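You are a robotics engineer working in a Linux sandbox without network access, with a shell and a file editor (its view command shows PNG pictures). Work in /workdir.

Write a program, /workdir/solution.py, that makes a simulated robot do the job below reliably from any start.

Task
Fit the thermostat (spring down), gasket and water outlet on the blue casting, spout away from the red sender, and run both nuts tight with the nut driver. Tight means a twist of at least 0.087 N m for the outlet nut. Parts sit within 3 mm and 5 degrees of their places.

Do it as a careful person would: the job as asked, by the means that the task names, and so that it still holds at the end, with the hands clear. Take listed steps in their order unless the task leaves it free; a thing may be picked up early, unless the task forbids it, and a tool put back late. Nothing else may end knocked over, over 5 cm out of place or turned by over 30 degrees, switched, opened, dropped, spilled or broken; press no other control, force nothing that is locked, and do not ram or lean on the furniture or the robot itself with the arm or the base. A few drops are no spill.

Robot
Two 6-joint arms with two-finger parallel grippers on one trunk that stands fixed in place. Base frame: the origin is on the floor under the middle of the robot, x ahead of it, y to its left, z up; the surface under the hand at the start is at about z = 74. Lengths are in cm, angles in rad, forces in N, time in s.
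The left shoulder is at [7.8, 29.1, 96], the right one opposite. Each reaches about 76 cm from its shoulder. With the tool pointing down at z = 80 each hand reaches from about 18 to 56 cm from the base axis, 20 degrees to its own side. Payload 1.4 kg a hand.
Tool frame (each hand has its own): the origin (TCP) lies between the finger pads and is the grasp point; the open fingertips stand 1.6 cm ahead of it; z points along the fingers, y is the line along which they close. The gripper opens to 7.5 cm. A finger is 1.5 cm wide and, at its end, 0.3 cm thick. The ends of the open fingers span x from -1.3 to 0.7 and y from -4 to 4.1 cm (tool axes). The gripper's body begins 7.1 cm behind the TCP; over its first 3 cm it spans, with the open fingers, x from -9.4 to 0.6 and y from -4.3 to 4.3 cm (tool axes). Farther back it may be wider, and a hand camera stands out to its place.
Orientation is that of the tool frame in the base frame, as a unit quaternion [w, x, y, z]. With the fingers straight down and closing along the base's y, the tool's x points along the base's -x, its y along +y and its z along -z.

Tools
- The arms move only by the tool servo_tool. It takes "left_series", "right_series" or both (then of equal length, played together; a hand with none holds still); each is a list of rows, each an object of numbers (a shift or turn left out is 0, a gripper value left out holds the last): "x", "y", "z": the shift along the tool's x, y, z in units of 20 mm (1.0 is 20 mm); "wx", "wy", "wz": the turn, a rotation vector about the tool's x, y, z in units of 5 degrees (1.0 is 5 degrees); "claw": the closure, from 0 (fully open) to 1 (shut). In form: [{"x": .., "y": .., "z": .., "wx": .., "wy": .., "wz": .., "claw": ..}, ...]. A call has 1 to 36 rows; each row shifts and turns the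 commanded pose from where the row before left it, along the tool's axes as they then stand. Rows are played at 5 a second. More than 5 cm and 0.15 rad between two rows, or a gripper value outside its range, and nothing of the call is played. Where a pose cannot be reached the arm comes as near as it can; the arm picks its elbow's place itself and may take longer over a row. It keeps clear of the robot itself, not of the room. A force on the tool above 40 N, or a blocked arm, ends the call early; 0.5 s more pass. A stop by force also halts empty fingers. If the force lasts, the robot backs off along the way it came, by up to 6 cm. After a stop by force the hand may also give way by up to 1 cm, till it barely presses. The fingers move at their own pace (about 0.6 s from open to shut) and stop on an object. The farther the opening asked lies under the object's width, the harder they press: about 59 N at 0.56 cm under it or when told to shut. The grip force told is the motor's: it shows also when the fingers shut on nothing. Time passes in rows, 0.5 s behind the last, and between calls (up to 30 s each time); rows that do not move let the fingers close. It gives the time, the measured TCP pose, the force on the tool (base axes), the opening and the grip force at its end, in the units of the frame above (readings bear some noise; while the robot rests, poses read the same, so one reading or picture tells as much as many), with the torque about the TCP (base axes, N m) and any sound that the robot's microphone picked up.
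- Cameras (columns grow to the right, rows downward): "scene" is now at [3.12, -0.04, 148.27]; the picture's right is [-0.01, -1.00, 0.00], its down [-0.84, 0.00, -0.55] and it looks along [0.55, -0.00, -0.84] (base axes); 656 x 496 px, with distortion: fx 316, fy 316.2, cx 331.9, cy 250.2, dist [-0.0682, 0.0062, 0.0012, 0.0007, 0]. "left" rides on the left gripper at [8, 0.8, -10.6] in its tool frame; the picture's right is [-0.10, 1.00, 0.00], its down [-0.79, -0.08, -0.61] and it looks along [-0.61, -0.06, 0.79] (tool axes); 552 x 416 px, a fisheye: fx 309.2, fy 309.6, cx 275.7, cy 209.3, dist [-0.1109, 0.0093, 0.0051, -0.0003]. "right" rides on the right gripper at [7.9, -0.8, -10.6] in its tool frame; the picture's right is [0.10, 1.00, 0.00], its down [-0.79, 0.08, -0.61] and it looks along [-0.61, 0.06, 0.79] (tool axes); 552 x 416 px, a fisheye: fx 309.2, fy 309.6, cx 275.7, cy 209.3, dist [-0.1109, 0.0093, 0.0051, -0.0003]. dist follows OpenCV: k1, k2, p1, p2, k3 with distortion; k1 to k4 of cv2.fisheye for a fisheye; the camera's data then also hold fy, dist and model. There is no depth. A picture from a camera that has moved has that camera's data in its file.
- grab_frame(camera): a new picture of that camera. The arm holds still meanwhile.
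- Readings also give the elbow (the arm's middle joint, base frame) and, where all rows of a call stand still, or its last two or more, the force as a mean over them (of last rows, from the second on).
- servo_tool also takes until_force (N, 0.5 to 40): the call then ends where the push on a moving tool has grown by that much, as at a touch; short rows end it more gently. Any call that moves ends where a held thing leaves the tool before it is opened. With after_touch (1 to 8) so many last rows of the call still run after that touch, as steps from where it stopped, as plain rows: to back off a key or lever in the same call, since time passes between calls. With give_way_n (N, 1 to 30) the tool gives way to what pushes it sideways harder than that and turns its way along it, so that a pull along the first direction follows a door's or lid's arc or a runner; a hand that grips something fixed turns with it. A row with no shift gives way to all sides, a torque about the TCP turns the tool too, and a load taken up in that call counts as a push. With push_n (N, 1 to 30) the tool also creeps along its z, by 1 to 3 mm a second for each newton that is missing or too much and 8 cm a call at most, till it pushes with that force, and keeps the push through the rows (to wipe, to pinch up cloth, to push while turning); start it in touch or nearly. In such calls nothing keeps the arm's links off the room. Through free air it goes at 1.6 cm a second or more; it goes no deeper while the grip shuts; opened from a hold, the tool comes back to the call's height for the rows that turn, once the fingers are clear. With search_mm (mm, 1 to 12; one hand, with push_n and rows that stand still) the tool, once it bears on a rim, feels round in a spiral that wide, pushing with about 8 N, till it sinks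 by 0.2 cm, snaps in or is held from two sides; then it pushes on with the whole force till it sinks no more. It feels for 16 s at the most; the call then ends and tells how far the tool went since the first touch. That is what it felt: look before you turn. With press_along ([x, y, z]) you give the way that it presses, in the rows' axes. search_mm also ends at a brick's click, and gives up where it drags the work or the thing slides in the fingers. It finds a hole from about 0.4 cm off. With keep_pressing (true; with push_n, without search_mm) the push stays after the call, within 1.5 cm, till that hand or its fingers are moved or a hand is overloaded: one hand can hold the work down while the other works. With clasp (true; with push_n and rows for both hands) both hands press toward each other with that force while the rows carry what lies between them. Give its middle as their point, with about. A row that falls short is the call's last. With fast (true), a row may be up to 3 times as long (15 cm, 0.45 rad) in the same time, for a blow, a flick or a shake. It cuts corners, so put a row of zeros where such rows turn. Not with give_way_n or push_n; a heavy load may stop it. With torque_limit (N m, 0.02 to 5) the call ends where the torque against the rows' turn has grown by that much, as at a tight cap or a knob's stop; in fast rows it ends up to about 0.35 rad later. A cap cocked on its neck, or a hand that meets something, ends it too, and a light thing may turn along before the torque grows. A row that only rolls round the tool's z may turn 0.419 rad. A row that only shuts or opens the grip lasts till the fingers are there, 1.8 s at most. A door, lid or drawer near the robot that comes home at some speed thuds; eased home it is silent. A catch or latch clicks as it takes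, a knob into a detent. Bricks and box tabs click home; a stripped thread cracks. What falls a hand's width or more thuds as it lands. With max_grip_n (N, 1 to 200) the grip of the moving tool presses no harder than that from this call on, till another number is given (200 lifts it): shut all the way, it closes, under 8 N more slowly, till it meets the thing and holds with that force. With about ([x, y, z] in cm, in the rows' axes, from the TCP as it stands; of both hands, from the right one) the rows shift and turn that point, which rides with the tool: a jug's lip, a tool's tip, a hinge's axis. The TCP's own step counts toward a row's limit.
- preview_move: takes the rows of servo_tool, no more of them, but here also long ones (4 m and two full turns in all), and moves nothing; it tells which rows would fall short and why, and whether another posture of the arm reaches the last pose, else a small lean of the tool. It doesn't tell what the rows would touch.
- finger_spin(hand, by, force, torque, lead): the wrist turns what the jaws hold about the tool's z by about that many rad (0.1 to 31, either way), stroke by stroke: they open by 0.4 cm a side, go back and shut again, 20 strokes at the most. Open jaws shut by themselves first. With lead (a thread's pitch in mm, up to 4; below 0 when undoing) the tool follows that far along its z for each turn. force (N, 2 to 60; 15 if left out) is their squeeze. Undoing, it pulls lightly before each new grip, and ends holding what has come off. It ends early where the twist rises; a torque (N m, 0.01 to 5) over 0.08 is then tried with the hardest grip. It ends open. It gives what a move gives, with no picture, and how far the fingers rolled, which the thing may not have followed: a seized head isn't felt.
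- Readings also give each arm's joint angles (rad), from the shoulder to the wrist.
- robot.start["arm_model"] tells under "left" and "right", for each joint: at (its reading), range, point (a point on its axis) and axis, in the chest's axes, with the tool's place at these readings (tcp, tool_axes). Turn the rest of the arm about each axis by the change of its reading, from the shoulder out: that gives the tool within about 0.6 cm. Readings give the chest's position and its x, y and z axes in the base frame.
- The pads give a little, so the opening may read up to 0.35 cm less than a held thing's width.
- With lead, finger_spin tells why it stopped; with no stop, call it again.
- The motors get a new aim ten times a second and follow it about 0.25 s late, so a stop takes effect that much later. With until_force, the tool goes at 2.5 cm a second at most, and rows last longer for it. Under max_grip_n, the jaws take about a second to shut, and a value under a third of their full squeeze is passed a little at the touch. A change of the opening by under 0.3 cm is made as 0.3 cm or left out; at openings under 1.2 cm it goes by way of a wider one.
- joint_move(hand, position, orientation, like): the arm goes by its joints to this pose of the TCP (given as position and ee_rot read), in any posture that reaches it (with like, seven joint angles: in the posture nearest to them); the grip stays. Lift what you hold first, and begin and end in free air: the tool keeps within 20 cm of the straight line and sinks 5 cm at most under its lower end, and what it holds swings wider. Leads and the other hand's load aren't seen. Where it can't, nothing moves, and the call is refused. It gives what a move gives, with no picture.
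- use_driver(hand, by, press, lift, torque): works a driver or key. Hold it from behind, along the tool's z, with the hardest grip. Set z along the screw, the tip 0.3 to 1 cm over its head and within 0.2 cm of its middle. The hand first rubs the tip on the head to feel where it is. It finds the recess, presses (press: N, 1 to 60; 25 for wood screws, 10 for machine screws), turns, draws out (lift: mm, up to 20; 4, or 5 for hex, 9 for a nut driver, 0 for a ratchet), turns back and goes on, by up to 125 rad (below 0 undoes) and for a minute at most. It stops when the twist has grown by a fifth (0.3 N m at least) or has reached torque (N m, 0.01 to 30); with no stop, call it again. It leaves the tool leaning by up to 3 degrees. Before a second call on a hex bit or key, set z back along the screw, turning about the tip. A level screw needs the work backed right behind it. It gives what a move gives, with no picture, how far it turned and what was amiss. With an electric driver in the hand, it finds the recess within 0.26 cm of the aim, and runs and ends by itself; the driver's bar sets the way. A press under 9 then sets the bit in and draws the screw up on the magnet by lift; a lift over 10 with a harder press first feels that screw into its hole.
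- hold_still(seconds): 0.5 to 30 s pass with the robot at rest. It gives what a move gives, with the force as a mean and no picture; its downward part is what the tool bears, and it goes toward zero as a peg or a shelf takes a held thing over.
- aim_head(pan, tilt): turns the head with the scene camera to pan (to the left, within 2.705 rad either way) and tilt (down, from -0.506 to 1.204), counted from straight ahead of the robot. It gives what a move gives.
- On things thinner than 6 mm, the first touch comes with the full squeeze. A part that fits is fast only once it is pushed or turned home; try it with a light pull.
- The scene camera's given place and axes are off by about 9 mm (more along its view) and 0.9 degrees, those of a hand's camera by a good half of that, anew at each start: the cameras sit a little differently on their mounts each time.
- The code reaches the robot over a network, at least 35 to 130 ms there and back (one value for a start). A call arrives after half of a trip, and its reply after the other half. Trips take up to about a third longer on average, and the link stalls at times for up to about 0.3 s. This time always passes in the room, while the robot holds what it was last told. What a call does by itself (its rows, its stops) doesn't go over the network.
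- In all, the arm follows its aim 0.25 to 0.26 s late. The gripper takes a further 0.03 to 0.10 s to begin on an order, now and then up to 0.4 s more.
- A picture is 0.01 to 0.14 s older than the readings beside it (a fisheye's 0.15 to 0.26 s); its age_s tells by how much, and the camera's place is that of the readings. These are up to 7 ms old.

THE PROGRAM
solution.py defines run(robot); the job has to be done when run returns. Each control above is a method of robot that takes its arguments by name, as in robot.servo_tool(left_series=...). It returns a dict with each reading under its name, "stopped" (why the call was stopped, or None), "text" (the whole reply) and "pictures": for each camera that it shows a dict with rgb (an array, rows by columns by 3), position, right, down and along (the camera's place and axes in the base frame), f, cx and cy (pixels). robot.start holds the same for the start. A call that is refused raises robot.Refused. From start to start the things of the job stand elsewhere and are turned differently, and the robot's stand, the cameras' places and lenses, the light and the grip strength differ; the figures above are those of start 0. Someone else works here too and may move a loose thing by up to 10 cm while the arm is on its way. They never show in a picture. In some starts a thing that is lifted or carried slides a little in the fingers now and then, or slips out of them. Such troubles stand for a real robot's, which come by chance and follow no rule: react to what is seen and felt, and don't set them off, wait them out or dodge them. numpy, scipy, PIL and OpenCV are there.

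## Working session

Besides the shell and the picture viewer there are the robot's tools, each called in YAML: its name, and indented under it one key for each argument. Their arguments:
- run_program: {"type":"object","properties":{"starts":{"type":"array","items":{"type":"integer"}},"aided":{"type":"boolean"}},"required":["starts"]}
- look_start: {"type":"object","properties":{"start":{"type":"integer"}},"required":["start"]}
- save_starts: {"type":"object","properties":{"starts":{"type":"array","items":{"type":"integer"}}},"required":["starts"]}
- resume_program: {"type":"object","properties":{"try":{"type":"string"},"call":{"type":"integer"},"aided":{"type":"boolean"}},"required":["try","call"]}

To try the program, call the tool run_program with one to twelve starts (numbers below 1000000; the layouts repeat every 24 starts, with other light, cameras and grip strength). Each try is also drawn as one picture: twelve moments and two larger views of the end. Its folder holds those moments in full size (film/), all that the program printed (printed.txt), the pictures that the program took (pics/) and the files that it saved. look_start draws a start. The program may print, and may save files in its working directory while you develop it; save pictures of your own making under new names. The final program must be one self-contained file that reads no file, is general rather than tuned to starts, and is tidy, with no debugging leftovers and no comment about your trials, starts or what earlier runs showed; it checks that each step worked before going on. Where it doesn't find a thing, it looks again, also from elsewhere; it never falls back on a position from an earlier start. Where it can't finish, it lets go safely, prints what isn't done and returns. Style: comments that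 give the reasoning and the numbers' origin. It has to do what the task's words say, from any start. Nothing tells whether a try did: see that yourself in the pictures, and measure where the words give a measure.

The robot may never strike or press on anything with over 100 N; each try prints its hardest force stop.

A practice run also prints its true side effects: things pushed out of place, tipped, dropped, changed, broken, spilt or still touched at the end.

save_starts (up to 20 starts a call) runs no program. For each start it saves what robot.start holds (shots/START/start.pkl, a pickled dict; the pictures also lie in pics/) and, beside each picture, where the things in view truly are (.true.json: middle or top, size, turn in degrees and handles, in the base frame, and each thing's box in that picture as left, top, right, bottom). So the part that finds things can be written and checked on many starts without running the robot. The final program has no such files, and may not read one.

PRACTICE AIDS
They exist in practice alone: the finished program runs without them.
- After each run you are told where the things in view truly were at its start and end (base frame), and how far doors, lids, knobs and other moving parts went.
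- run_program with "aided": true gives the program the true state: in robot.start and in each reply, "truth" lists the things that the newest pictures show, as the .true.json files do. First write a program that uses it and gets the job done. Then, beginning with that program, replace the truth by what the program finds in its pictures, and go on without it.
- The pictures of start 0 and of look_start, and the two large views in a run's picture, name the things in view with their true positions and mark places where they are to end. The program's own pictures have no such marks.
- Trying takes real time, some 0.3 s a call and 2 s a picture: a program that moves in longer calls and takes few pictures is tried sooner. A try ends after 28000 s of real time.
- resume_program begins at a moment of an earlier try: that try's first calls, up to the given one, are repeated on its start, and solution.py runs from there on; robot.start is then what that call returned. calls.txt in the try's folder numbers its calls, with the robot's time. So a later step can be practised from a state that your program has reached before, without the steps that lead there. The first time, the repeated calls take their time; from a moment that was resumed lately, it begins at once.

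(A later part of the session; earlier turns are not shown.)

```bash
cd /workdir; cat > tab.py <<'E'
import json,pickle,glob,os
for s in sorted(int(x) for x in os.listdir('shots')):
    th={}
    for c in ['scene','left','right']:
        for t in json.load(open(f'shots/{s}/pics/000_{c}.true.json'))['things']:
            th[(t['name'],tuple(t['centre']))]=t
    d=pickle.load(open(f'shots/{s}/start.pkl','rb'))
    print('--',s,d['left_position'],d['right_position'],d['head pan, tilt'])
    for k in sorted(th):
        t=th[k]; print('    %-24s'%t['name'],t['centre'],t['size'],t['yaw'],t['tilt'],t['foot_top_z'],{a:b for a,b in t.items() if a not in('name','centre','size','yaw','tilt','foot_top_z','box')} or '')
E
python3 tab.py
```

```text
-- 0 [28.71, 17.16, 98.65] [27.69, -43.85, 98.4] [-0.005, 0.991]
    brass wax thermostat     [42.0, 14.5, 75.8] [5.4, 5.4, 3.7] -160.0 0 [74.0, 77.7] 
    outlet gasket            [61.0, 34.0, 76.4] [11.6, 7.4, 0.2] -90.0 0 [76.3, 76.4] 
    outlet nut               [42.5, -4.1, 74.4] [1.0, 1.2, 0.9] -63.0 0 [74.0, 74.9] 
    outlet nut               [46.8, -15.0, 75.9] [1.0, 1.2, 0.9] 66.0 0 [75.5, 76.4] 
    stubby nut driver        [51.0, -17.0, 80.4] [2.8, 3.2, 9.8] -90.0 0 [75.5, 85.3] 
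    thermostat parts board   [59.5, 12.0, 76.2] [68.0, 30.0, 4.5] -90.0 0 [74.0, 78.5] 
    water jacket casting     [53.7, 13.0, 79.0] [18.0, 10.7, 7.1] -90.0 0 [75.5, 82.6] 
    water outlet             [61.4, -8.0, 79.2] [11.6, 10.1, 7.5] -90.0 0 [75.5, 83.0] 
-- 1 [30.44, 13.59, 98.66] [29.69, -15.4, 98.64] [-0.042, 1.021]
    brass wax thermostat     [35.1, -0.3, 75.9] [5.4, 5.4, 3.7] -2.0 55 [72.6, 79.1] 
    outlet gasket            [56.0, 24.0, 76.4] [11.6, 7.4, 0.2] -90.0 0 [76.3, 76.4] 
    outlet nut               [37.5, -21.1, 74.4] [1.0, 1.2, 0.9] -41.0 0 [74.0, 74.9] 
    outlet nut               [40.3, -24.9, 75.9] [1.0, 1.2, 0.9] -156.0 0 [75.5, 76.4] 
    stubby nut driver        [46.0, -27.0, 80.4] [2.8, 3.2, 9.8] -90.0 0 [75.5, 85.3] 
    thermostat parts board   [54.5, 2.0, 76.2] [68.0, 30.0, 4.5] -90.0 0 [74.0, 78.5] 
    water jacket casting     [48.7, 3.0, 79.0] [18.0, 10.7, 7.1] -90.0 0 [75.5, 82.6] 
    water outlet             [62.8, 5.7, 79.2] [11.6, 10.1, 7.5] -14.0 0 [75.5, 83.0] 
-- 2 [29.64, 15.61, 98.62] [30.02, -14.92, 98.67] [0.047, 1.011]
    brass wax thermostat     [35.2, -0.1, 75.8] [5.4, 5.4, 3.7] 169.0 0 [74.0, 77.7] 
    outlet gasket            [56.0, 24.0, 76.4] [11.6, 7.4, 0.2] -90.0 0 [76.3, 76.4] 
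    outlet nut               [37.6, 5.0, 74.4] [1.0, 1.2, 0.9] 54.0 0 [74.0, 74.9] 
    outlet nut               [40.8, -15.0, 75.9] [1.0, 1.2, 0.9] 28.0 0 [75.5, 76.4] 
    stubby nut driver        [46.0, -27.0, 80.4] [2.8, 3.2, 9.8] -90.0 0 [75.5, 85.3] 
    thermostat parts board   [54.5, 2.0, 76.2] [68.0, 30.0, 4.5] -90.0 0 [74.0, 78.5] 
    water jacket casting     [48.7, 3.0, 79.0] [18.0, 10.7, 7.1] -90.0 0 [75.5, 82.6] 
    water outlet             [59.9, -16.4, 79.2] [11.6, 10.1, 7.5] -99.0 0 [75.5, 83.0] 
-- 3 [32.16, 22.92, 98.64] [26.7, -6.34, 98.64] [-0.049, 0.927]
    brass wax thermostat     [38.2, 24.3, 75.8] [5.4, 5.4, 3.7] 94.0 0 [74.0, 77.7] 
    outlet gasket            [56.0, 24.0, 76.4] [11.6, 7.4, 0.2] -90.0 0 [76.3, 76.4] 
    outlet nut               [37.7, 8.0, 74.4] [1.0, 1.2, 0.9] -149.0 0 [74.0, 74.9] 
    outlet nut               [38.2, 5.3, 74.4] [1.0, 1.2, 0.9] -157.0 0 [74.0, 74.9] 
    stubby nut driver        [46.0, -27.0, 80.4] [2.8, 3.2, 9.8] -90.0 0 [75.5, 85.3] 
    thermostat parts board   [54.5, 2.0, 76.2] [68.0, 30.0, 4.5] -90.0 0 [74.0, 78.5] 
    water jacket casting     [48.7, 3.0, 79.0] [18.0, 10.7, 7.1] -90.0 0 [75.5, 82.6] 
    water outlet             [56.6, -20.7, 79.2] [11.6, 10.1, 7.5] 71.0 0 [75.5, 83.0] 
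-- 4 [27.95, 31.37, 98.64] [27.27, -2.41, 98.66] [0.206, 0.97]
    brass wax thermostat     [40.5, 35.3, 75.9] [5.4, 5.4, 3.7] 43.0 56 [71.8, 79.9] 
    outlet gasket            [61.0, 34.0, 76.4] [11.6, 7.4, 0.2] -90.0 0 [76.3, 76.4] 
    outlet nut               [43.5, 25.6, 74.5] [1.0, 1.2, 0.9] 90.0 90 [73.8, 75.2] 
    stubby nut driver        [51.0, -17.0, 80.4] [2.8, 3.2, 9.8] -90.0 0 [75.5, 85.3] 
    thermostat parts board   [59.5, 12.0, 76.2] [68.0, 30.0, 4.5] -90.0 0 [74.0, 78.5] 
    water jacket casting     [53.7, 13.0, 79.0] [18.0, 10.7, 7.1] -90.0 0 [75.5, 82.6] 
    water outlet             [56.5, -6.5, 79.2] [11.6, 10.1, 7.5] -19.0 0 [75.5, 83.0] 
-- 5 [33.96, 30.76, 98.66] [26.75, -6.05, 98.66] [0.417, 0.976]
    brass wax thermostat     [37.2, 9.3, 75.8] [5.4, 5.4, 3.7] 2.0 0 [74.0, 77.7] 
    outlet gasket            [56.0, 29.0, 76.4] [11.6, 7.4, 0.2] -90.0 0 [76.3, 76.4] 
    outlet nut               [39.8, -1.1, 75.9] [1.0, 1.2, 0.9] 134.0 0 [75.5, 76.4] 
    outlet nut               [40.0, 18.3, 75.9] [1.0, 1.2, 0.9] -30.0 0 [75.5, 76.4] 
    stubby nut driver        [46.0, -22.0, 80.4] [2.8, 3.2, 9.8] -90.0 0 [75.5, 85.3] 
    thermostat parts board   [54.5, 7.0, 76.2] [68.0, 30.0, 4.5] -90.0 0 [74.0, 78.5] 
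    water jacket casting     [48.7, 8.0, 79.0] [18.0, 10.7, 7.1] -90.0 0 [75.5, 82.6] 
    water outlet             [63.4, 7.9, 79.2] [11.6, 10.1, 7.5] 174.0 0 [75.5, 83.0] 
-- 6 [25.01, 47.45, 98.62] [27.04, -44.84, 98.53] [0.155, 1.166]
    brass wax thermostat     [44.2, 27.1, 77.3] [5.4, 5.4, 3.7] 158.0 0 [75.5, 79.2] 
    outlet gasket            [56.0, 24.0, 76.4] [11.6, 7.4, 0.2] -90.0 0 [76.3, 76.4] 
    outlet nut               [40.0, 6.3, 75.9] [1.0, 1.2, 0.9] 93.0 0 [75.5, 76.4] 
    outlet nut               [41.9, -22.1, 75.9] [1.0, 1.2, 0.9] -3.0 0 [75.5, 76.4] 
    stubby nut driver        [46.0, -27.0, 80.4] [2.8, 3.2, 9.8] -90.0 0 [75.5, 85.3] 
    water outlet             [60.3, -18.6, 79.2] [11.6, 10.1, 7.5] -134.0 0 [75.5, 83.0] 
-- 7 [27.32, 44.91, 98.56] [30.46, -13.65, 98.66] [-0.005, 1.011]
    brass wax thermostat     [45.9, 21.0, 77.3] [5.4, 5.4, 3.7] -142.0 0 [75.5, 79.2] 
    outlet gasket            [56.0, 14.0, 76.4] [11.6, 7.4, 0.2] -90.0 0 [76.3, 76.4] 
    outlet nut               [36.6, -1.5, 74.4] [1.0, 1.2, 0.9] 73.0 0 [74.0, 74.9] 
    outlet nut               [39.8, -18.2, 75.9] [1.0, 1.2, 0.9] 36.0 0 [75.5, 76.4] 
    stubby nut driver        [46.0, -37.0, 80.4] [2.8, 3.2, 9.8] -90.0 0 [75.5, 85.3] 
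    thermostat parts board   [54.5, -8.0, 76.2] [68.0, 30.0, 4.5] -90.0 0 [74.0, 78.5] 
    water jacket casting     [48.6, -7.0, 79.0] [18.0, 10.7, 7.1] -90.0 0 [75.5, 82.6] 
    water outlet             [60.8, -28.5, 79.2] [11.6, 10.1, 7.5] -46.0 0 [75.5, 83.0] 
-- 8 [33.3, 21.57, 98.63] [28.48, -42.34, 98.37] [0.007, 1.047]
    brass wax thermostat     [36.3, 25.8, 75.8] [5.4, 5.4, 3.7] -45.0 0 [74.0, 77.7] 
    outlet gasket            [56.0, 29.0, 76.4] [11.6, 7.4, 0.2] -90.0 0 [76.3, 76.4] 
    outlet nut               [35.6, 15.7, 74.4] [1.0, 1.2, 0.9] 137.0 0 [74.0, 74.9] 
    outlet nut               [42.3, -16.6, 75.9] [1.0, 1.2, 0.9] -29.0 0 [75.5, 76.4] 
    stubby nut driver        [46.0, -22.0, 80.4] [2.8, 3.2, 9.8] -90.0 0 [75.5, 85.3] 
    thermostat parts board   [54.5, 7.0, 76.2] [68.0, 30.0, 4.5] -90.0 0 [74.0, 78.5] 
    water jacket casting     [48.7, 8.0, 79.0] [18.0, 10.7, 7.1] -90.0 0 [75.5, 82.6] 
    water outlet             [60.5, -11.4, 79.2] [11.6, 10.1, 7.5] 87.0 0 [75.5, 83.0] 
-- 9 [26.45, 45.38, 98.56] [31.46, -11.14, 98.69] [0.141, 0.864]
    brass wax thermostat     [38.1, 8.2, 75.8] [5.4, 5.4, 3.7] -93.0 0 [74.0, 77.7] 
    outlet gasket            [56.0, 24.0, 76.4] [11.6, 7.4, 0.2] -90.0 0 [76.3, 76.4] 
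    outlet nut               [35.6, -11.1, 74.4] [1.0, 1.2, 0.9] -144.0 0 [74.0, 74.9] 
    outlet nut               [39.0, -16.4, 74.5] [1.0, 1.2, 0.9] 95.0 90 [74.0, 75.0] 
    stubby nut driver        [46.0, -27.0, 80.4] [2.8, 3.2, 9.8] -90.0 0 [75.5, 85.3] 
    thermostat parts board   [54.5, 2.0, 76.2] [68.0, 30.0, 4.5] -90.0 0 [74.0, 78.5] 
    water jacket casting     [48.7, 3.0, 79.0] [18.0, 10.7, 7.1] -90.0 0 [75.5, 82.6] 
    water outlet             [57.7, -15.4, 79.2] [11.6, 10.1, 7.5] 66.0 0 [75.5, 83.0] 
-- 10 [33.05, 21.63, 98.66] [28.16, -43.15, 102.55] [0.164, 0.948]
    brass wax thermostat     [45.0, 31.4, 77.3] [5.4, 5.4, 3.7] 119.0 0 [75.5, 79.2] 
    outlet gasket            [56.0, 29.0, 76.4] [11.6, 7.4, 0.2] -90.0 0 [76.3, 76.4] 
    outlet nut               [35.8, -9.9, 74.4] [1.0, 1.2, 0.9] -171.0 0 [74.0, 74.9] 
    outlet nut               [41.2, -5.0, 75.9] [1.0, 1.2, 0.9] -2.0 0 [75.5, 76.4] 
    stubby nut driver        [46.0, -22.0, 80.4] [2.8, 3.2, 9.8] -90.0 0 [75.5, 85.3] 
    thermostat parts board   [54.5, 7.0, 76.2] [68.0, 30.0, 4.5] -90.0 0 [74.0, 78.5] 
    water jacket casting     [48.7, 8.0, 79.0] [18.0, 10.7, 7.1] -90.0 0 [75.5, 82.6] 
    water outlet             [58.2, -11.4, 79.2] [11.6, 10.1, 7.5] -118.0 0 [75.5, 83.0] 
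-- 11 [27.37, 1.56, 98.69] [19.17, -52.23, 98.65] [-0.243, 0.972]
    brass wax thermostat     [38.1, -18.9, 75.8] [5.4, 5.4, 3.7] -176.0 0 [74.0, 77.7] 
    outlet gasket            [56.0, 14.0, 76.4] [11.6, 7.4, 0.2] -90.0 0 [76.3, 76.4] 
    outlet nut               [40.4, -35.9, 75.9] [1.0, 1.2, 0.9] -81.0 0 [75.5, 76.4] 
    outlet nut               [40.7, -28.6, 75.9] [1.0, 1.2, 0.9] -26.0 0 [75.5, 76.4] 
    stubby nut driver        [46.0, -37.0, 80.4] [2.8, 3.2, 9.8] -90.0 0 [75.5, 85.3] 
    thermostat parts board   [54.5, -8.0, 76.2] [68.0, 30.0, 4.5] -90.0 0 [74.0, 78.5] 
    water jacket casting     [48.6, -7.0, 79.0] [18.0, 10.7, 7.1] -90.0 0 [75.5, 82.6] 
    water outlet             [51.0, -26.7, 79.2] [11.6, 10.1, 7.5] 153.0 0 [75.5, 83.0] 
-- 12 [31.67, 10.75, 98.66] [25.32, -47.03, 98.58] [-0.024, 1.011]
    brass wax thermostat     [35.2, 6.4, 75.8] [5.4, 5.4, 3.7] -57.0 0 [74.0, 77.7] 
    outlet gasket            [56.0, 24.0, 76.4] [11.6, 7.4, 0.2] -90.0 0 [76.3, 76.4] 
    outlet nut               [37.0, -21.2, 74.4] [1.0, 1.2, 0.9] -21.0 0 [74.0, 74.9] 
    outlet nut               [37.7, -6.9, 74.4] [1.0, 1.2, 0.9] 80.0 0 [74.0, 74.9] 
    stubby nut driver        [46.0, -27.0, 80.4] [2.8, 3.2, 9.8] -90.0 0 [75.5, 85.3] 
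    thermostat parts board   [54.5, 2.0, 76.2] [68.0, 30.0, 4.5] -90.0 0 [74.0, 78.5] 
    water jacket casting     [48.7, 3.0, 79.0] [18.0, 10.7, 7.1] -90.0 0 [75.5, 82.6] 
    water outlet             [54.7, -16.5, 79.2] [11.6, 10.1, 7.5] 143.0 0 [75.5, 83.0] 
-- 13 [29.85, 14.96, 98.66] [30.96, -12.82, 98.66] [-0.075, 1.019]
    brass wax thermostat     [37.0, 17.2, 75.8] [5.4, 5.4, 3.7] 142.0 0 [74.0, 77.7] 
    outlet gasket            [56.0, 24.0, 76.4] [11.6, 7.4, 0.2] -90.0 0 [76.3, 76.4] 
    outlet nut               [35.7, -16.5, 74.4] [1.0, 1.2, 0.9] -121.0 0 [74.0, 74.9] 
    outlet nut               [37.5, -6.1, 74.4] [1.0, 1.2, 0.9] -31.0 0 [74.0, 74.9] 
    stubby nut driver        [46.0, -27.0, 80.4] [2.8, 3.2, 9.8] -90.0 0 [75.5, 85.3] 
    thermostat parts board   [54.5, 2.0, 76.2] [68.0, 30.0, 4.5] -90.0 0 [74.0, 78.5] 
    water jacket casting     [48.7, 3.0, 79.0] [18.0, 10.7, 7.1] -90.0 0 [75.5, 82.6] 
    water outlet             [56.4, -18.0, 79.2] [11.6, 10.1, 7.5] -90.0 0 [75.5, 83.0] 
-- 14 [29.31, 15.88, 102.82] [30.96, -12.55, 98.66] [0.159, 0.995]
    brass wax thermostat     [36.5, 19.9, 75.8] [5.4, 5.4, 3.7] -121.0 0 [74.0, 77.7] 
    outlet gasket            [56.0, 24.0, 76.4] [11.6, 7.4, 0.2] -90.0 0 [76.3, 76.4] 
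    outlet nut               [37.7, 5.5, 74.4] [1.0, 1.2, 0.9] 88.0 0 [74.0, 74.9] 
    outlet nut               [41.8, -23.9, 75.9] [1.0, 1.2, 0.9] 62.0 0 [75.5, 76.4] 
    stubby nut driver        [46.0, -27.0, 80.4] [2.8, 3.2, 9.8] -90.0 0 [75.5, 85.3] 
    thermostat parts board   [54.5, 2.0, 76.2] [68.0, 30.0, 4.5] -90.0 0 [74.0, 78.5] 
    water jacket casting     [48.7, 3.0, 79.0] [18.0, 10.7, 7.1] -90.0 0 [75.5, 82.6] 
    water outlet             [62.3, -13.1, 79.2] [11.6, 10.1, 7.5] 164.0 0 [75.5, 83.0] 
-- 15 [24.83, 47.74, 98.58] [30.97, -12.7, 98.67] [0.061, 0.902]
    brass wax thermostat     [43.3, 31.3, 77.3] [5.4, 5.4, 3.7] -140.0 0 [75.5, 79.2] 
    outlet gasket            [56.0, 29.0, 76.4] [11.6, 7.4, 0.2] -90.0 0 [76.3, 76.4] 
    outlet nut               [37.7, -17.9, 74.4] [1.0, 1.2, 0.9] -141.0 0 [74.0, 74.9] 
    outlet nut               [47.6, -16.7, 75.9] [1.0, 1.2, 0.9] -54.0 0 [75.5, 76.4] 
    stubby nut driver        [46.0, -22.0, 80.4] [2.8, 3.2, 9.8] -90.0 0 [75.5, 85.3] 
    thermostat parts board   [54.5, 7.0, 76.2] [68.0, 30.0, 4.5] -90.0 0 [74.0, 78.5] 
    water jacket casting     [48.7, 8.0, 79.0] [18.0, 10.7, 7.1] -90.0 0 [75.5, 82.6] 
    water outlet             [61.0, -10.5, 79.2] [11.6, 10.1, 7.5] 116.0 0 [75.5, 83.0] 
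-- 16 [26.65, 6.47, 98.66] [28.8, -16.85, 102.12] [0.145, 1.044]
    brass wax thermostat     [35.0, 0.3, 75.8] [5.4, 5.4, 3.7] -89.0 0 [74.0, 77.7] 
    outlet gasket            [56.0, 19.0, 76.4] [11.6, 7.4, 0.2] -90.0 0 [76.3, 76.4] 
    outlet nut               [37.7, -19.1, 74.4] [1.0, 1.2, 0.9] -133.0 0 [74.0, 74.9] 
    outlet nut               [44.6, -16.0, 75.9] [1.0, 1.2, 0.9] 104.0 0 [75.5, 76.4] 
    stubby nut driver        [46.0, -32.0, 80.4] [2.8, 3.2, 9.8] -90.0 0 [75.5, 85.3] 
    thermostat parts board   [54.5, -3.0, 76.2] [68.0, 30.0, 4.5] -90.0 0 [74.0, 78.5] 
    water jacket casting     [48.6, -2.0, 79.0] [18.0, 10.7, 7.1] -90.0 0 [75.5, 82.6] 
    water outlet             [62.5, -10.4, 79.2] [11.6, 10.1, 7.5] -81.0 0 [75.5, 83.0] 
-- 17 [26.7, 45.1, 101.89] [29.95, -14.81, 98.65] [0.021, 1.005]
    brass wax thermostat     [46.9, 21.3, 77.3] [5.4, 5.4, 3.7] 104.0 0 [75.5, 79.2] 
    outlet gasket            [56.0, 19.0, 76.4] [11.6, 7.4, 0.2] -90.0 0 [76.3, 76.4] 
    outlet nut               [36.0, -24.3, 74.4] [1.0, 1.2, 0.9] 104.0 0 [74.0, 74.9] 
    outlet nut               [38.6, -2.9, 74.4] [1.0, 1.2, 0.9] -25.0 0 [74.0, 74.9] 
    stubby nut driver        [46.0, -32.0, 80.4] [2.8, 3.2, 9.8] -90.0 0 [75.5, 85.3] 
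    thermostat parts board   [54.5, -3.0, 76.2] [68.0, 30.0, 4.5] -90.0 0 [74.0, 78.5] 
    water jacket casting     [48.6, -2.0, 79.0] [18.0, 10.7, 7.1] -90.0 0 [75.5, 82.6] 
    water outlet             [57.8, -23.3, 79.2] [11.6, 10.1, 7.5] 144.0 0 [75.5, 83.0] 
-- 18 [27.11, 44.3, 98.54] [24.77, -47.84, 98.48] [0.251, 1.175]
    brass wax thermostat     [35.9, -10.9, 75.9] [5.4, 5.4, 3.7] -135.0 56 [71.8, 79.9] 
    outlet gasket            [56.0, 24.0, 76.4] [11.6, 7.4, 0.2] -90.0 0 [76.3, 76.4] 
    outlet nut               [42.7, -21.2, 75.9] [1.0, 1.2, 0.9] 94.0 0 [75.5, 76.4] 
    outlet nut               [44.0, -17.4, 75.9] [1.0, 1.2, 0.9] 82.0 0 [75.5, 76.4] 
    stubby nut driver        [46.0, -27.0, 80.4] [2.8, 3.2, 9.8] -90.0 0 [75.5, 85.3] 
    water outlet             [61.8, -0.4, 79.2] [11.6, 10.1, 7.5] -72.0 0 [75.5, 83.0] 
-- 19 [29.95, 14.62, 102.63] [31.4, -11.46, 98.69] [-0.058, 0.937]
    brass wax thermostat     [35.1, 11.0, 75.8] [5.4, 5.4, 3.7] 113.0 0 [74.0, 77.7] 
    outlet gasket            [56.0, 29.0, 76.4] [11.6, 7.4, 0.2] -90.0 0 [76.3, 76.4] 
    outlet nut               [38.4, 22.6, 74.4] [1.0, 1.2, 0.9] -70.0 0 [74.0, 74.9] 
    outlet nut               [46.2, -16.5, 75.9] [1.0, 1.2, 0.9] -25.0 0 [75.5, 76.4] 
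    stubby nut driver        [46.0, -22.0, 80.4] [2.8, 3.2, 9.8] -90.0 0 [75.5, 85.3] 
    thermostat parts board   [54.5, 7.0, 76.2] [68.0, 30.0, 4.5] -90.0 0 [74.0, 78.5] 
    water jacket casting     [48.7, 8.0, 79.0] [18.0, 10.7, 7.1] -90.0 0 [75.5, 82.6] 
    water outlet             [56.5, -15.7, 79.2] [11.6, 10.1, 7.5] 40.0 0 [75.5, 83.0] 
-- 20 [30.4, 14.09, 98.66] [25.48, -46.75, 98.41] [-0.199, 0.883]
    brass wax thermostat     [36.6, 10.5, 75.8] [5.4, 5.4, 3.7] 115.0 0 [74.0, 77.7] 
    outlet gasket            [56.0, 19.0, 76.4] [11.6, 7.4, 0.2] -90.0 0 [76.3, 76.4] 
    outlet nut               [39.0, -1.2, 74.5] [1.0, 1.2, 0.9] 91.0 90 [73.8, 75.2] 
    outlet nut               [44.7, -14.3, 75.9] [1.0, 1.2, 0.9] -132.0 0 [75.5, 76.4] 
    stubby nut driver        [46.0, -32.0, 80.4] [2.8, 3.2, 9.8] -90.0 0 [75.5, 85.3] 
    thermostat parts board   [54.5, -3.0, 76.2] [68.0, 30.0, 4.5] -90.0 0 [74.0, 78.5] 
    water jacket casting     [48.6, -2.0, 79.0] [18.0, 10.7, 7.1] -90.0 0 [75.5, 82.6] 
    water outlet             [53.6, -19.7, 79.2] [11.6, 10.1, 7.5] 73.0 0 [75.5, 83.0] 
-- 21 [32.54, 22.66, 101.63] [26.51, -6.98, 98.63] [0.119, 1.012]
    brass wax thermostat     [35.1, 2.9, 75.8] [5.4, 5.4, 3.7] 165.0 0 [74.0, 77.7] 
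    outlet gasket            [56.0, 24.0, 76.4] [11.6, 7.4, 0.2] -90.0 0 [76.3, 76.4] 
    outlet nut               [36.0, 10.2, 74.4] [1.0, 1.2, 0.9] -161.0 0 [74.0, 74.9] 
    outlet nut               [39.0, 12.8, 74.5] [1.0, 1.2, 0.9] 90.0 90 [74.0, 75.0] 
    stubby nut driver        [46.0, -27.0, 80.4] [2.8, 3.2, 9.8] -90.0 0 [75.5, 85.3] 
    thermostat parts board   [54.5, 2.0, 76.2] [68.0, 30.0, 4.5] -90.0 0 [74.0, 78.5] 
    water jacket casting     [48.7, 3.0, 79.0] [18.0, 10.7, 7.1] -90.0 0 [75.5, 82.6] 
    water outlet             [61.1, -14.3, 79.2] [11.6, 10.1, 7.5] -105.0 0 [75.5, 83.0] 
-- 22 [25.71, 9.62, 101.1] [32.23, -22.57, 100.72] [-0.157, 1.005]
    brass wax thermostat     [37.1, -0.6, 75.8] [5.4, 5.4, 3.7] 88.0 0 [74.0, 77.7] 
    outlet gasket            [56.0, 14.0, 76.4] [11.6, 7.4, 0.2] -90.0 0 [76.3, 76.4] 
    outlet nut               [35.3, -6.5, 74.4] [1.0, 1.2, 0.9] 98.0 0 [74.0, 74.9] 
    outlet nut               [40.9, -9.8, 75.9] [1.0, 1.2, 0.9] -136.0 0 [75.5, 76.4] 
    stubby nut driver        [46.0, -37.0, 80.4] [2.8, 3.2, 9.8] -90.0 0 [75.5, 85.3] 
    thermostat parts board   [54.5, -8.0, 76.2] [68.0, 30.0, 4.5] -90.0 0 [74.0, 78.5] 
    water jacket casting     [48.6, -7.0, 79.0] [18.0, 10.7, 7.1] -90.0 0 [75.5, 82.6] 
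    water outlet             [62.9, -23.3, 79.2] [11.6, 10.1, 7.5] -21.0 0 [75.5, 83.0] 
-- 23 [28.72, 17.03, 98.68] [30.85, -12.9, 98.67] [-0.042, 0.983]
    brass wax thermostat     [41.4, 20.6, 77.4] [5.4, 5.4, 3.7] -113.0 7 [75.1, 79.7] 
    outlet gasket            [56.0, 24.0, 76.4] [11.6, 7.4, 0.2] -90.0 0 [76.3, 76.4] 
    outlet nut               [38.7, -3.5, 74.4] [1.0, 1.2, 0.9] -23.0 0 [74.0, 74.9] 
    outlet nut               [39.6, 0.3, 75.9] [1.0, 1.2, 0.9] 37.0 0 [75.5, 76.4] 
    stubby nut driver        [46.0, -27.0, 80.4] [2.8, 3.2, 9.8] -90.0 0 [75.5, 85.3] 
    thermostat parts board   [54.5, 2.0, 76.2] [68.0, 30.0, 4.5] -90.0 0 [74.0, 78.5] 
    water jacket casting     [48.7, 3.0, 79.0] [18.0, 10.7, 7.1] -90.0 0 [75.5, 82.6] 
    water outlet             [58.0, -17.7, 79.2] [11.6, 10.1, 7.5] 127.0 0 [75.5, 83.0] 
-- 24 [29.0, 16.36, 98.66] [27.56, -43.78, 98.39] [0.335, 1.159]
    brass wax thermostat     [42.0, 14.5, 75.8] [5.4, 5.4, 3.7] -161.0 0 [74.0, 77.7] 
    outlet gasket            [61.0, 34.0, 76.4] [11.6, 7.4, 0.2] -90.0 0 [76.3, 76.4] 
    outlet nut               [42.5, -4.1, 74.4] [1.0, 1.2, 0.9] -63.0 0 [74.0, 74.9] 
    outlet nut               [46.8, -15.0, 75.9] [1.0, 1.2, 0.9] 66.0 0 [75.5, 76.4] 
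    stubby nut driver        [51.0, -17.0, 80.4] [2.8, 3.2, 9.8] -90.0 0 [75.5, 85.3] 
    thermostat parts board   [59.5, 12.0, 76.2] [68.0, 30.0, 4.5] -90.0 0 [74.0, 78.5] 
    water jacket casting     [53.7, 13.0, 79.0] [18.0, 10.7, 7.1] -90.0 0 [75.5, 82.6] 
    water outlet             [61.4, -8.0, 79.2] [11.6, 10.1, 7.5] -90.0 0 [75.5, 83.0] 
-- 25 [30.5, 13.51, 98.66] [30.64, -13.33, 98.68] [-0.003, 1.028]
    brass wax thermostat     [35.1, -0.3, 75.9] [5.4, 5.4, 3.7] -2.0 55 [72.6, 79.1] 
    outlet gasket            [56.0, 24.0, 76.4] [11.6, 7.4, 0.2] -90.0 0 [76.3, 76.4] 
    outlet nut               [37.5, -21.1, 74.4] [1.0, 1.2, 0.9] -41.0 0 [74.0, 74.9] 
    outlet nut               [40.3, -24.9, 75.9] [1.0, 1.2, 0.9] -156.0 0 [75.5, 76.4] 
    stubby nut driver        [46.0, -27.0, 80.4] [2.8, 3.2, 9.8] -90.0 0 [75.5, 85.3] 
    thermostat parts board   [54.5, 2.0, 76.2] [68.0, 30.0, 4.5] -90.0 0 [74.0, 78.5] 
    water jacket casting     [48.7, 3.0, 79.0] [18.0, 10.7, 7.1] -90.0 0 [75.5, 82.6] 
    water outlet             [62.8, 5.7, 79.2] [11.6, 10.1, 7.5] -14.0 0 [75.5, 83.0] 
-- 26 [31.3, 11.96, 98.61] [29.35, -15.79, 98.66] [0.005, 0.997]
    brass wax thermostat     [35.2, -0.1, 75.8] [5.4, 5.4, 3.7] 169.0 0 [74.0, 77.7] 
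    outlet gasket            [56.0, 24.0, 76.4] [11.6, 7.4, 0.2] -90.0 0 [76.3, 76.4] 
    outlet nut               [37.6, 5.0, 74.4] [1.0, 1.2, 0.9] 54.0 0 [74.0, 74.9] 
    outlet nut               [40.8, -15.0, 75.9] [1.0, 1.2, 0.9] 28.0 0 [75.5, 76.4] 
    stubby nut driver        [46.0, -27.0, 80.4] [2.8, 3.2, 9.8] -90.0 0 [75.5, 85.3] 
    thermostat parts board   [54.5, 2.0, 76.2] [68.0, 30.0, 4.5] -90.0 0 [74.0, 78.5] 
    water jacket casting     [48.7, 3.0, 79.0] [18.0, 10.7, 7.1] -90.0 0 [75.5, 82.6] 
    water outlet             [59.9, -16.4, 79.2] [11.6, 10.1, 7.5] -99.0 0 [75.5, 83.0] 
-- 27 [33.28, 21.22, 98.67] [26.53, -6.84, 98.65] [0.075, 0.991]
    brass wax thermostat     [38.2, 24.3, 75.8] [5.4, 5.4, 3.7] 94.0 0 [74.0, 77.7] 
    outlet gasket            [56.0, 24.0, 76.4] [11.6, 7.4, 0.2] -90.0 0 [76.3, 76.4] 
    outlet nut               [37.7, 8.0, 74.4] [1.0, 1.2, 0.9] -149.0 0 [74.0, 74.9] 
    outlet nut               [38.2, 5.3, 74.4] [1.0, 1.2, 0.9] -157.0 0 [74.0, 74.9] 
    stubby nut driver        [46.0, -27.0, 80.4] [2.8, 3.2, 9.8] -90.0 0 [75.5, 85.3] 
    thermostat parts board   [54.5, 2.0, 76.2] [68.0, 30.0, 4.5] -90.0 0 [74.0, 78.5] 
    water jacket casting     [48.7, 3.0, 79.0] [18.0, 10.7, 7.1] -90.0 0 [75.5, 82.6] 
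    water outlet             [56.6, -20.7, 79.2] [11.6, 10.1, 7.5] 71.0 0 [75.5, 83.0] 
-- 48 [27.63, 18.62, 103.38] [27.65, -43.83, 98.4] [-0.012, 0.984]
    brass wax thermostat     [42.0, 14.5, 75.8] [5.4, 5.4, 3.7] -161.0 0 [74.0, 77.7] 
    outlet gasket            [61.0, 34.0, 76.4] [11.6, 7.4, 0.2] -90.0 0 [76.3, 76.4] 
    outlet nut               [42.5, -4.1, 74.4] [1.0, 1.2, 0.9] -63.0 0 [74.0, 74.9] 
    outlet nut               [46.8, -15.0, 75.9] [1.0, 1.2, 0.9] 66.0 0 [75.5, 76.4] 
    stubby nut driver        [51.0, -17.0, 80.4] [2.8, 3.2, 9.8] -90.0 0 [75.5, 85.3] 
    thermostat parts board   [59.5, 12.0, 76.2] [68.0, 30.0, 4.5] -90.0 0 [74.0, 78.5] 
    water jacket casting     [53.7, 13.0, 79.0] [18.0, 10.7, 7.1] -90.0 0 [75.5, 82.6] 
    water outlet             [61.4, -8.0, 79.2] [11.6, 10.1, 7.5] -90.0 0 [75.5, 83.0] 
-- 49 [31.21, 11.77, 98.66] [31.09, -12.5, 98.66] [0.03, 1.019]
    brass wax thermostat     [35.1, -0.3, 75.9] [5.4, 5.4, 3.7] -2.0 55 [72.6, 79.1] 
    outlet gasket            [56.0, 24.0, 76.4] [11.6, 7.4, 0.2] -90.0 0 [76.3, 76.4] 
    outlet nut               [37.5, -21.1, 74.4] [1.0, 1.2, 0.9] -41.0 0 [74.0, 74.9] 
    outlet nut               [40.3, -24.9, 75.9] [1.0, 1.2, 0.9] -156.0 0 [75.5, 76.4] 
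    stubby nut driver        [46.0, -27.0, 80.4] [2.8, 3.2, 9.8] -90.0 0 [75.5, 85.3] 
    thermostat parts board   [54.5, 2.0, 76.2] [68.0, 30.0, 4.5] -90.0 0 [74.0, 78.5] 
    water jacket casting     [48.7, 3.0, 79.0] [18.0, 10.7, 7.1] -90.0 0 [75.5, 82.6] 
    water outlet             [62.8, 5.7, 79.2] [11.6, 10.1, 7.5] -14.0 0 [75.5, 83.0] 
```

```bash
cd /workdir; mkdir -p v; cat > up.py <<'E'
import sys,cv2
# up.py in out x0 y0 x1 y1 scale
a=sys.argv
im=cv2.imread(a[1]); x0,y0,x1,y1=map(int,a[3:7]); s=float(a[7])
cv2.imwrite(a[2],cv2.resize(im[y0:y1,x0:x1],None,fx=s,fy=s,interpolation=cv2.INTER_CUBIC))
E
ls shots/0/pics; python3 up.py shots/7/pics/000_scene.png v/a.png 200 40 520 320 4; python3 up.py shots/0/pics/000_left.png v/b.png 160 140 400 360 5
```

```text
000_left.json
000_left.png
000_left.true.json
000_right.json
000_right.png
000_right.true.json
000_scene.json
000_scene.png
000_scene.true.json
```

View /workdir/v/a.png

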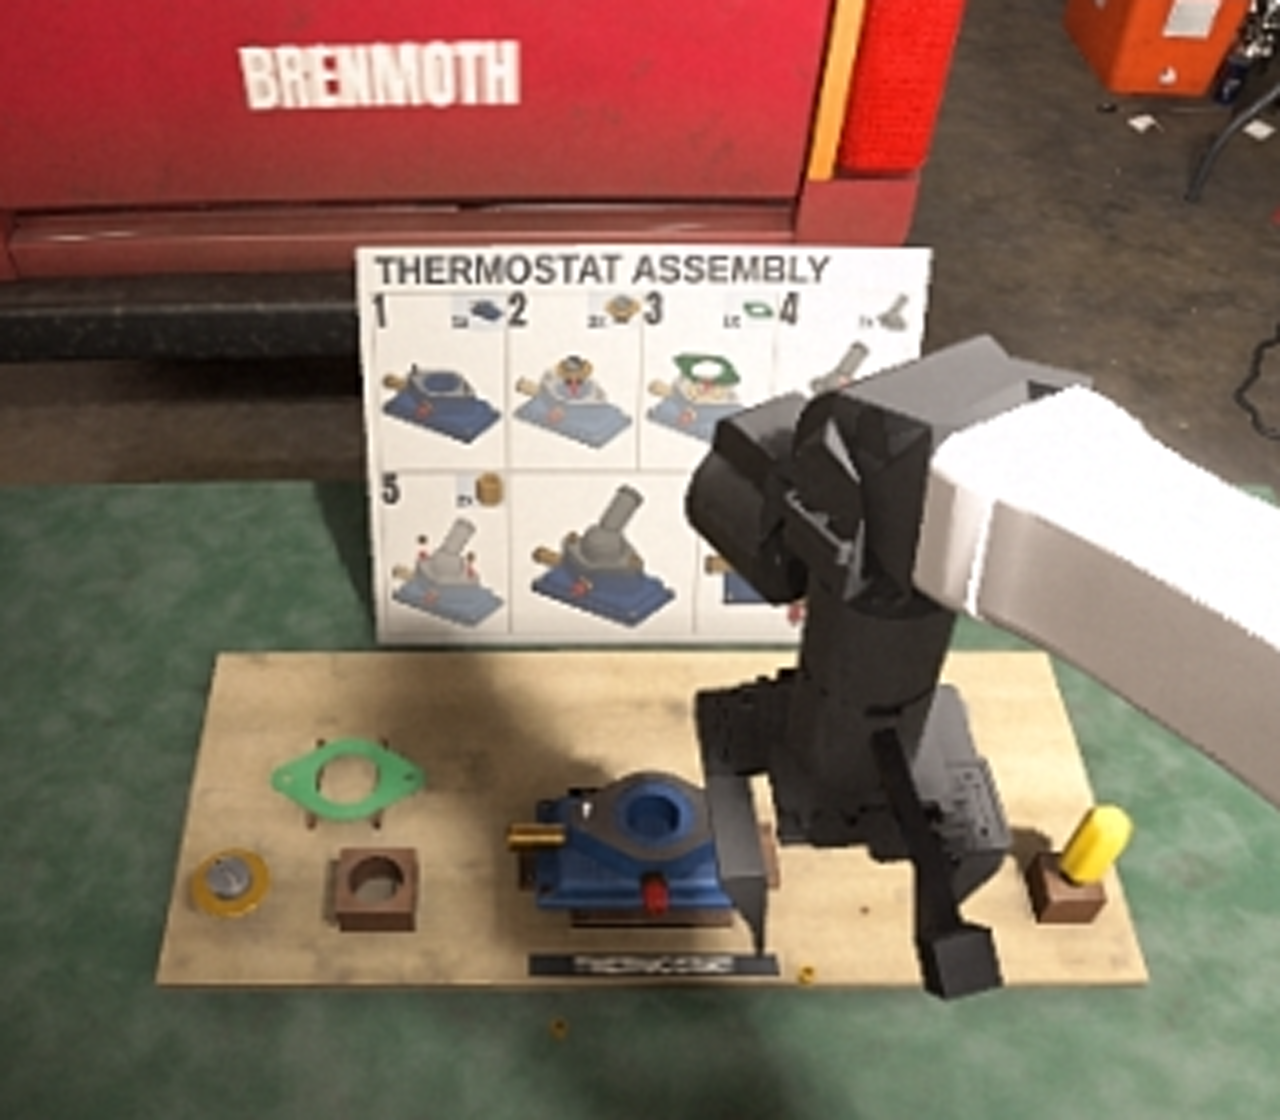

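View /workdir/v/b.png

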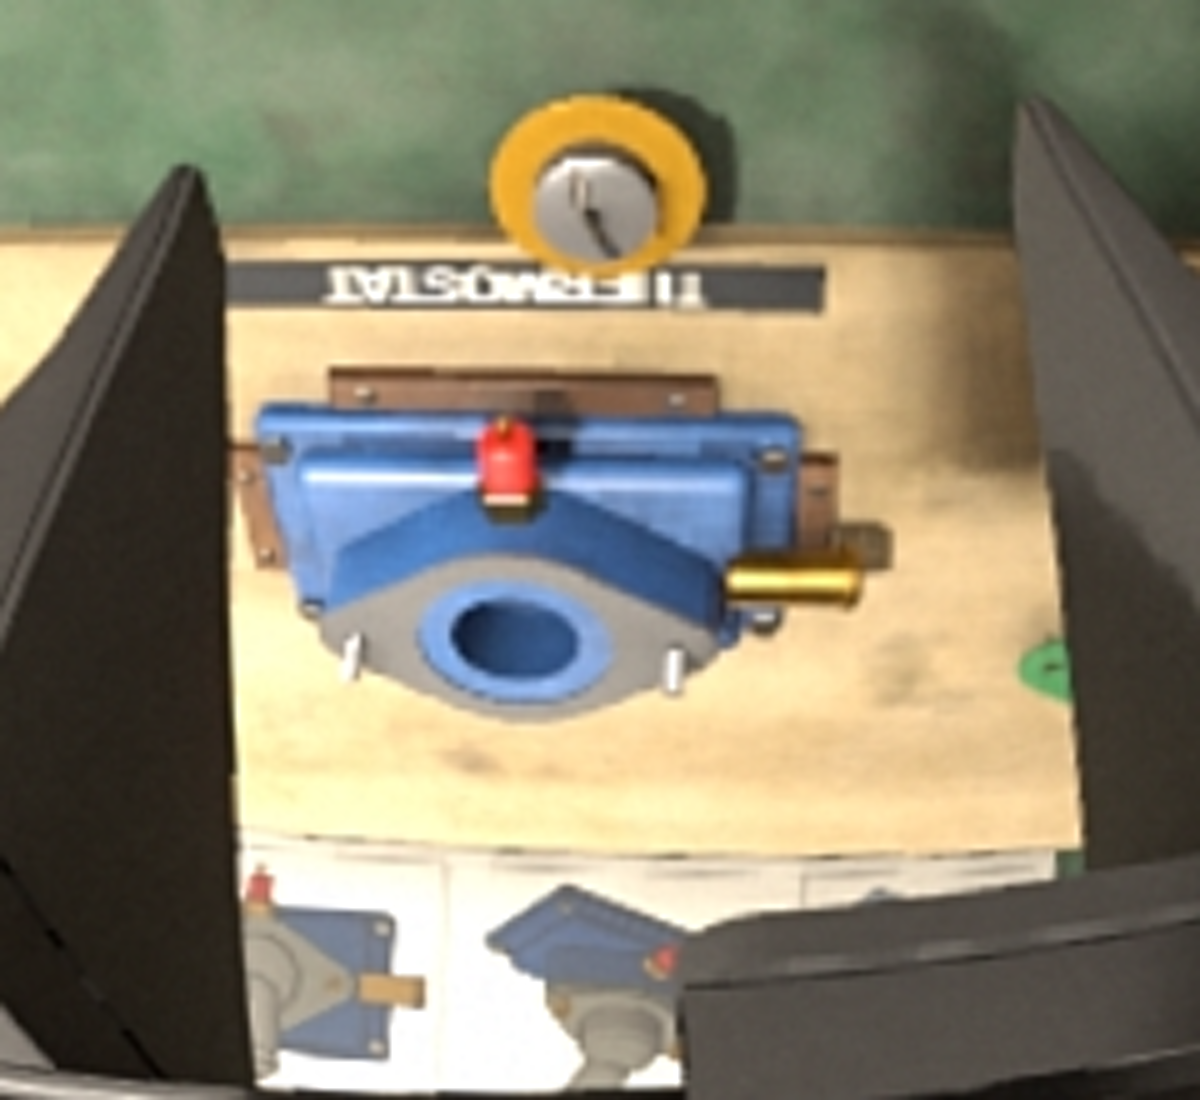

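```bash
cd /workdir; cat > mont.py <<'E'
import cv2,numpy as np,sys
def mont(files,out,cols,scale=1.0,crop=None,labels=None):
    ims=[]
    for i,f in enumerate(files):
        im=cv2.imread(f) if isinstance(f,str) else f
        if crop: im=im[crop[1]:crop[3],crop[0]:crop[2]]
        im=cv2.resize(im,None,fx=scale,fy=scale,interpolation=cv2.INTER_CUBIC if scale>1 else cv2.INTER_AREA)
        l=labels[i] if labels else (f.split('/')[-1][:-4] if isinstance(f,str) else str(i))
        cv2.putText(im,str(l),(3,14),cv2.FONT_HERSHEY_SIMPLEX,0.5,(0,0,0),3);cv2.putText(im,str(l),(3,14),cv2.FONT_HERSHEY_SIMPLEX,0.5,(255,255,255),1)
        ims.append(im)
    H=max(i.shape[0] for i in ims);W=max(i.shape[1] for i in ims)
    rows=(len(ims)+cols-1)//cols
    M=np.zeros((rows*H,cols*W,3),np.uint8)
    for i,im in enumerate(ims): M[i//cols*H:i//cols*H+im.shape[0],i%cols*W:i%cols*W+im.shape[1]]=im
    cv2.imwrite(out,M)
if __name__=='__main__':
    mont(sys.argv[4:],sys.argv[1],int(sys.argv[2]),float(sys.argv[3]))
E
python3 -c "
from mont import *
S=[1,4,9,18,20,23]
mont([f'shots/{s}/pics/000_left.png' for s in S],'v/a.png',3,1.0,labels=S)
S=list(range(2,14))
mont([f'shots/{s}/pics/000_scene.png' for s in S],'v/b.png',4,0.7,labels=S)
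"
```

```text
(no output)
```

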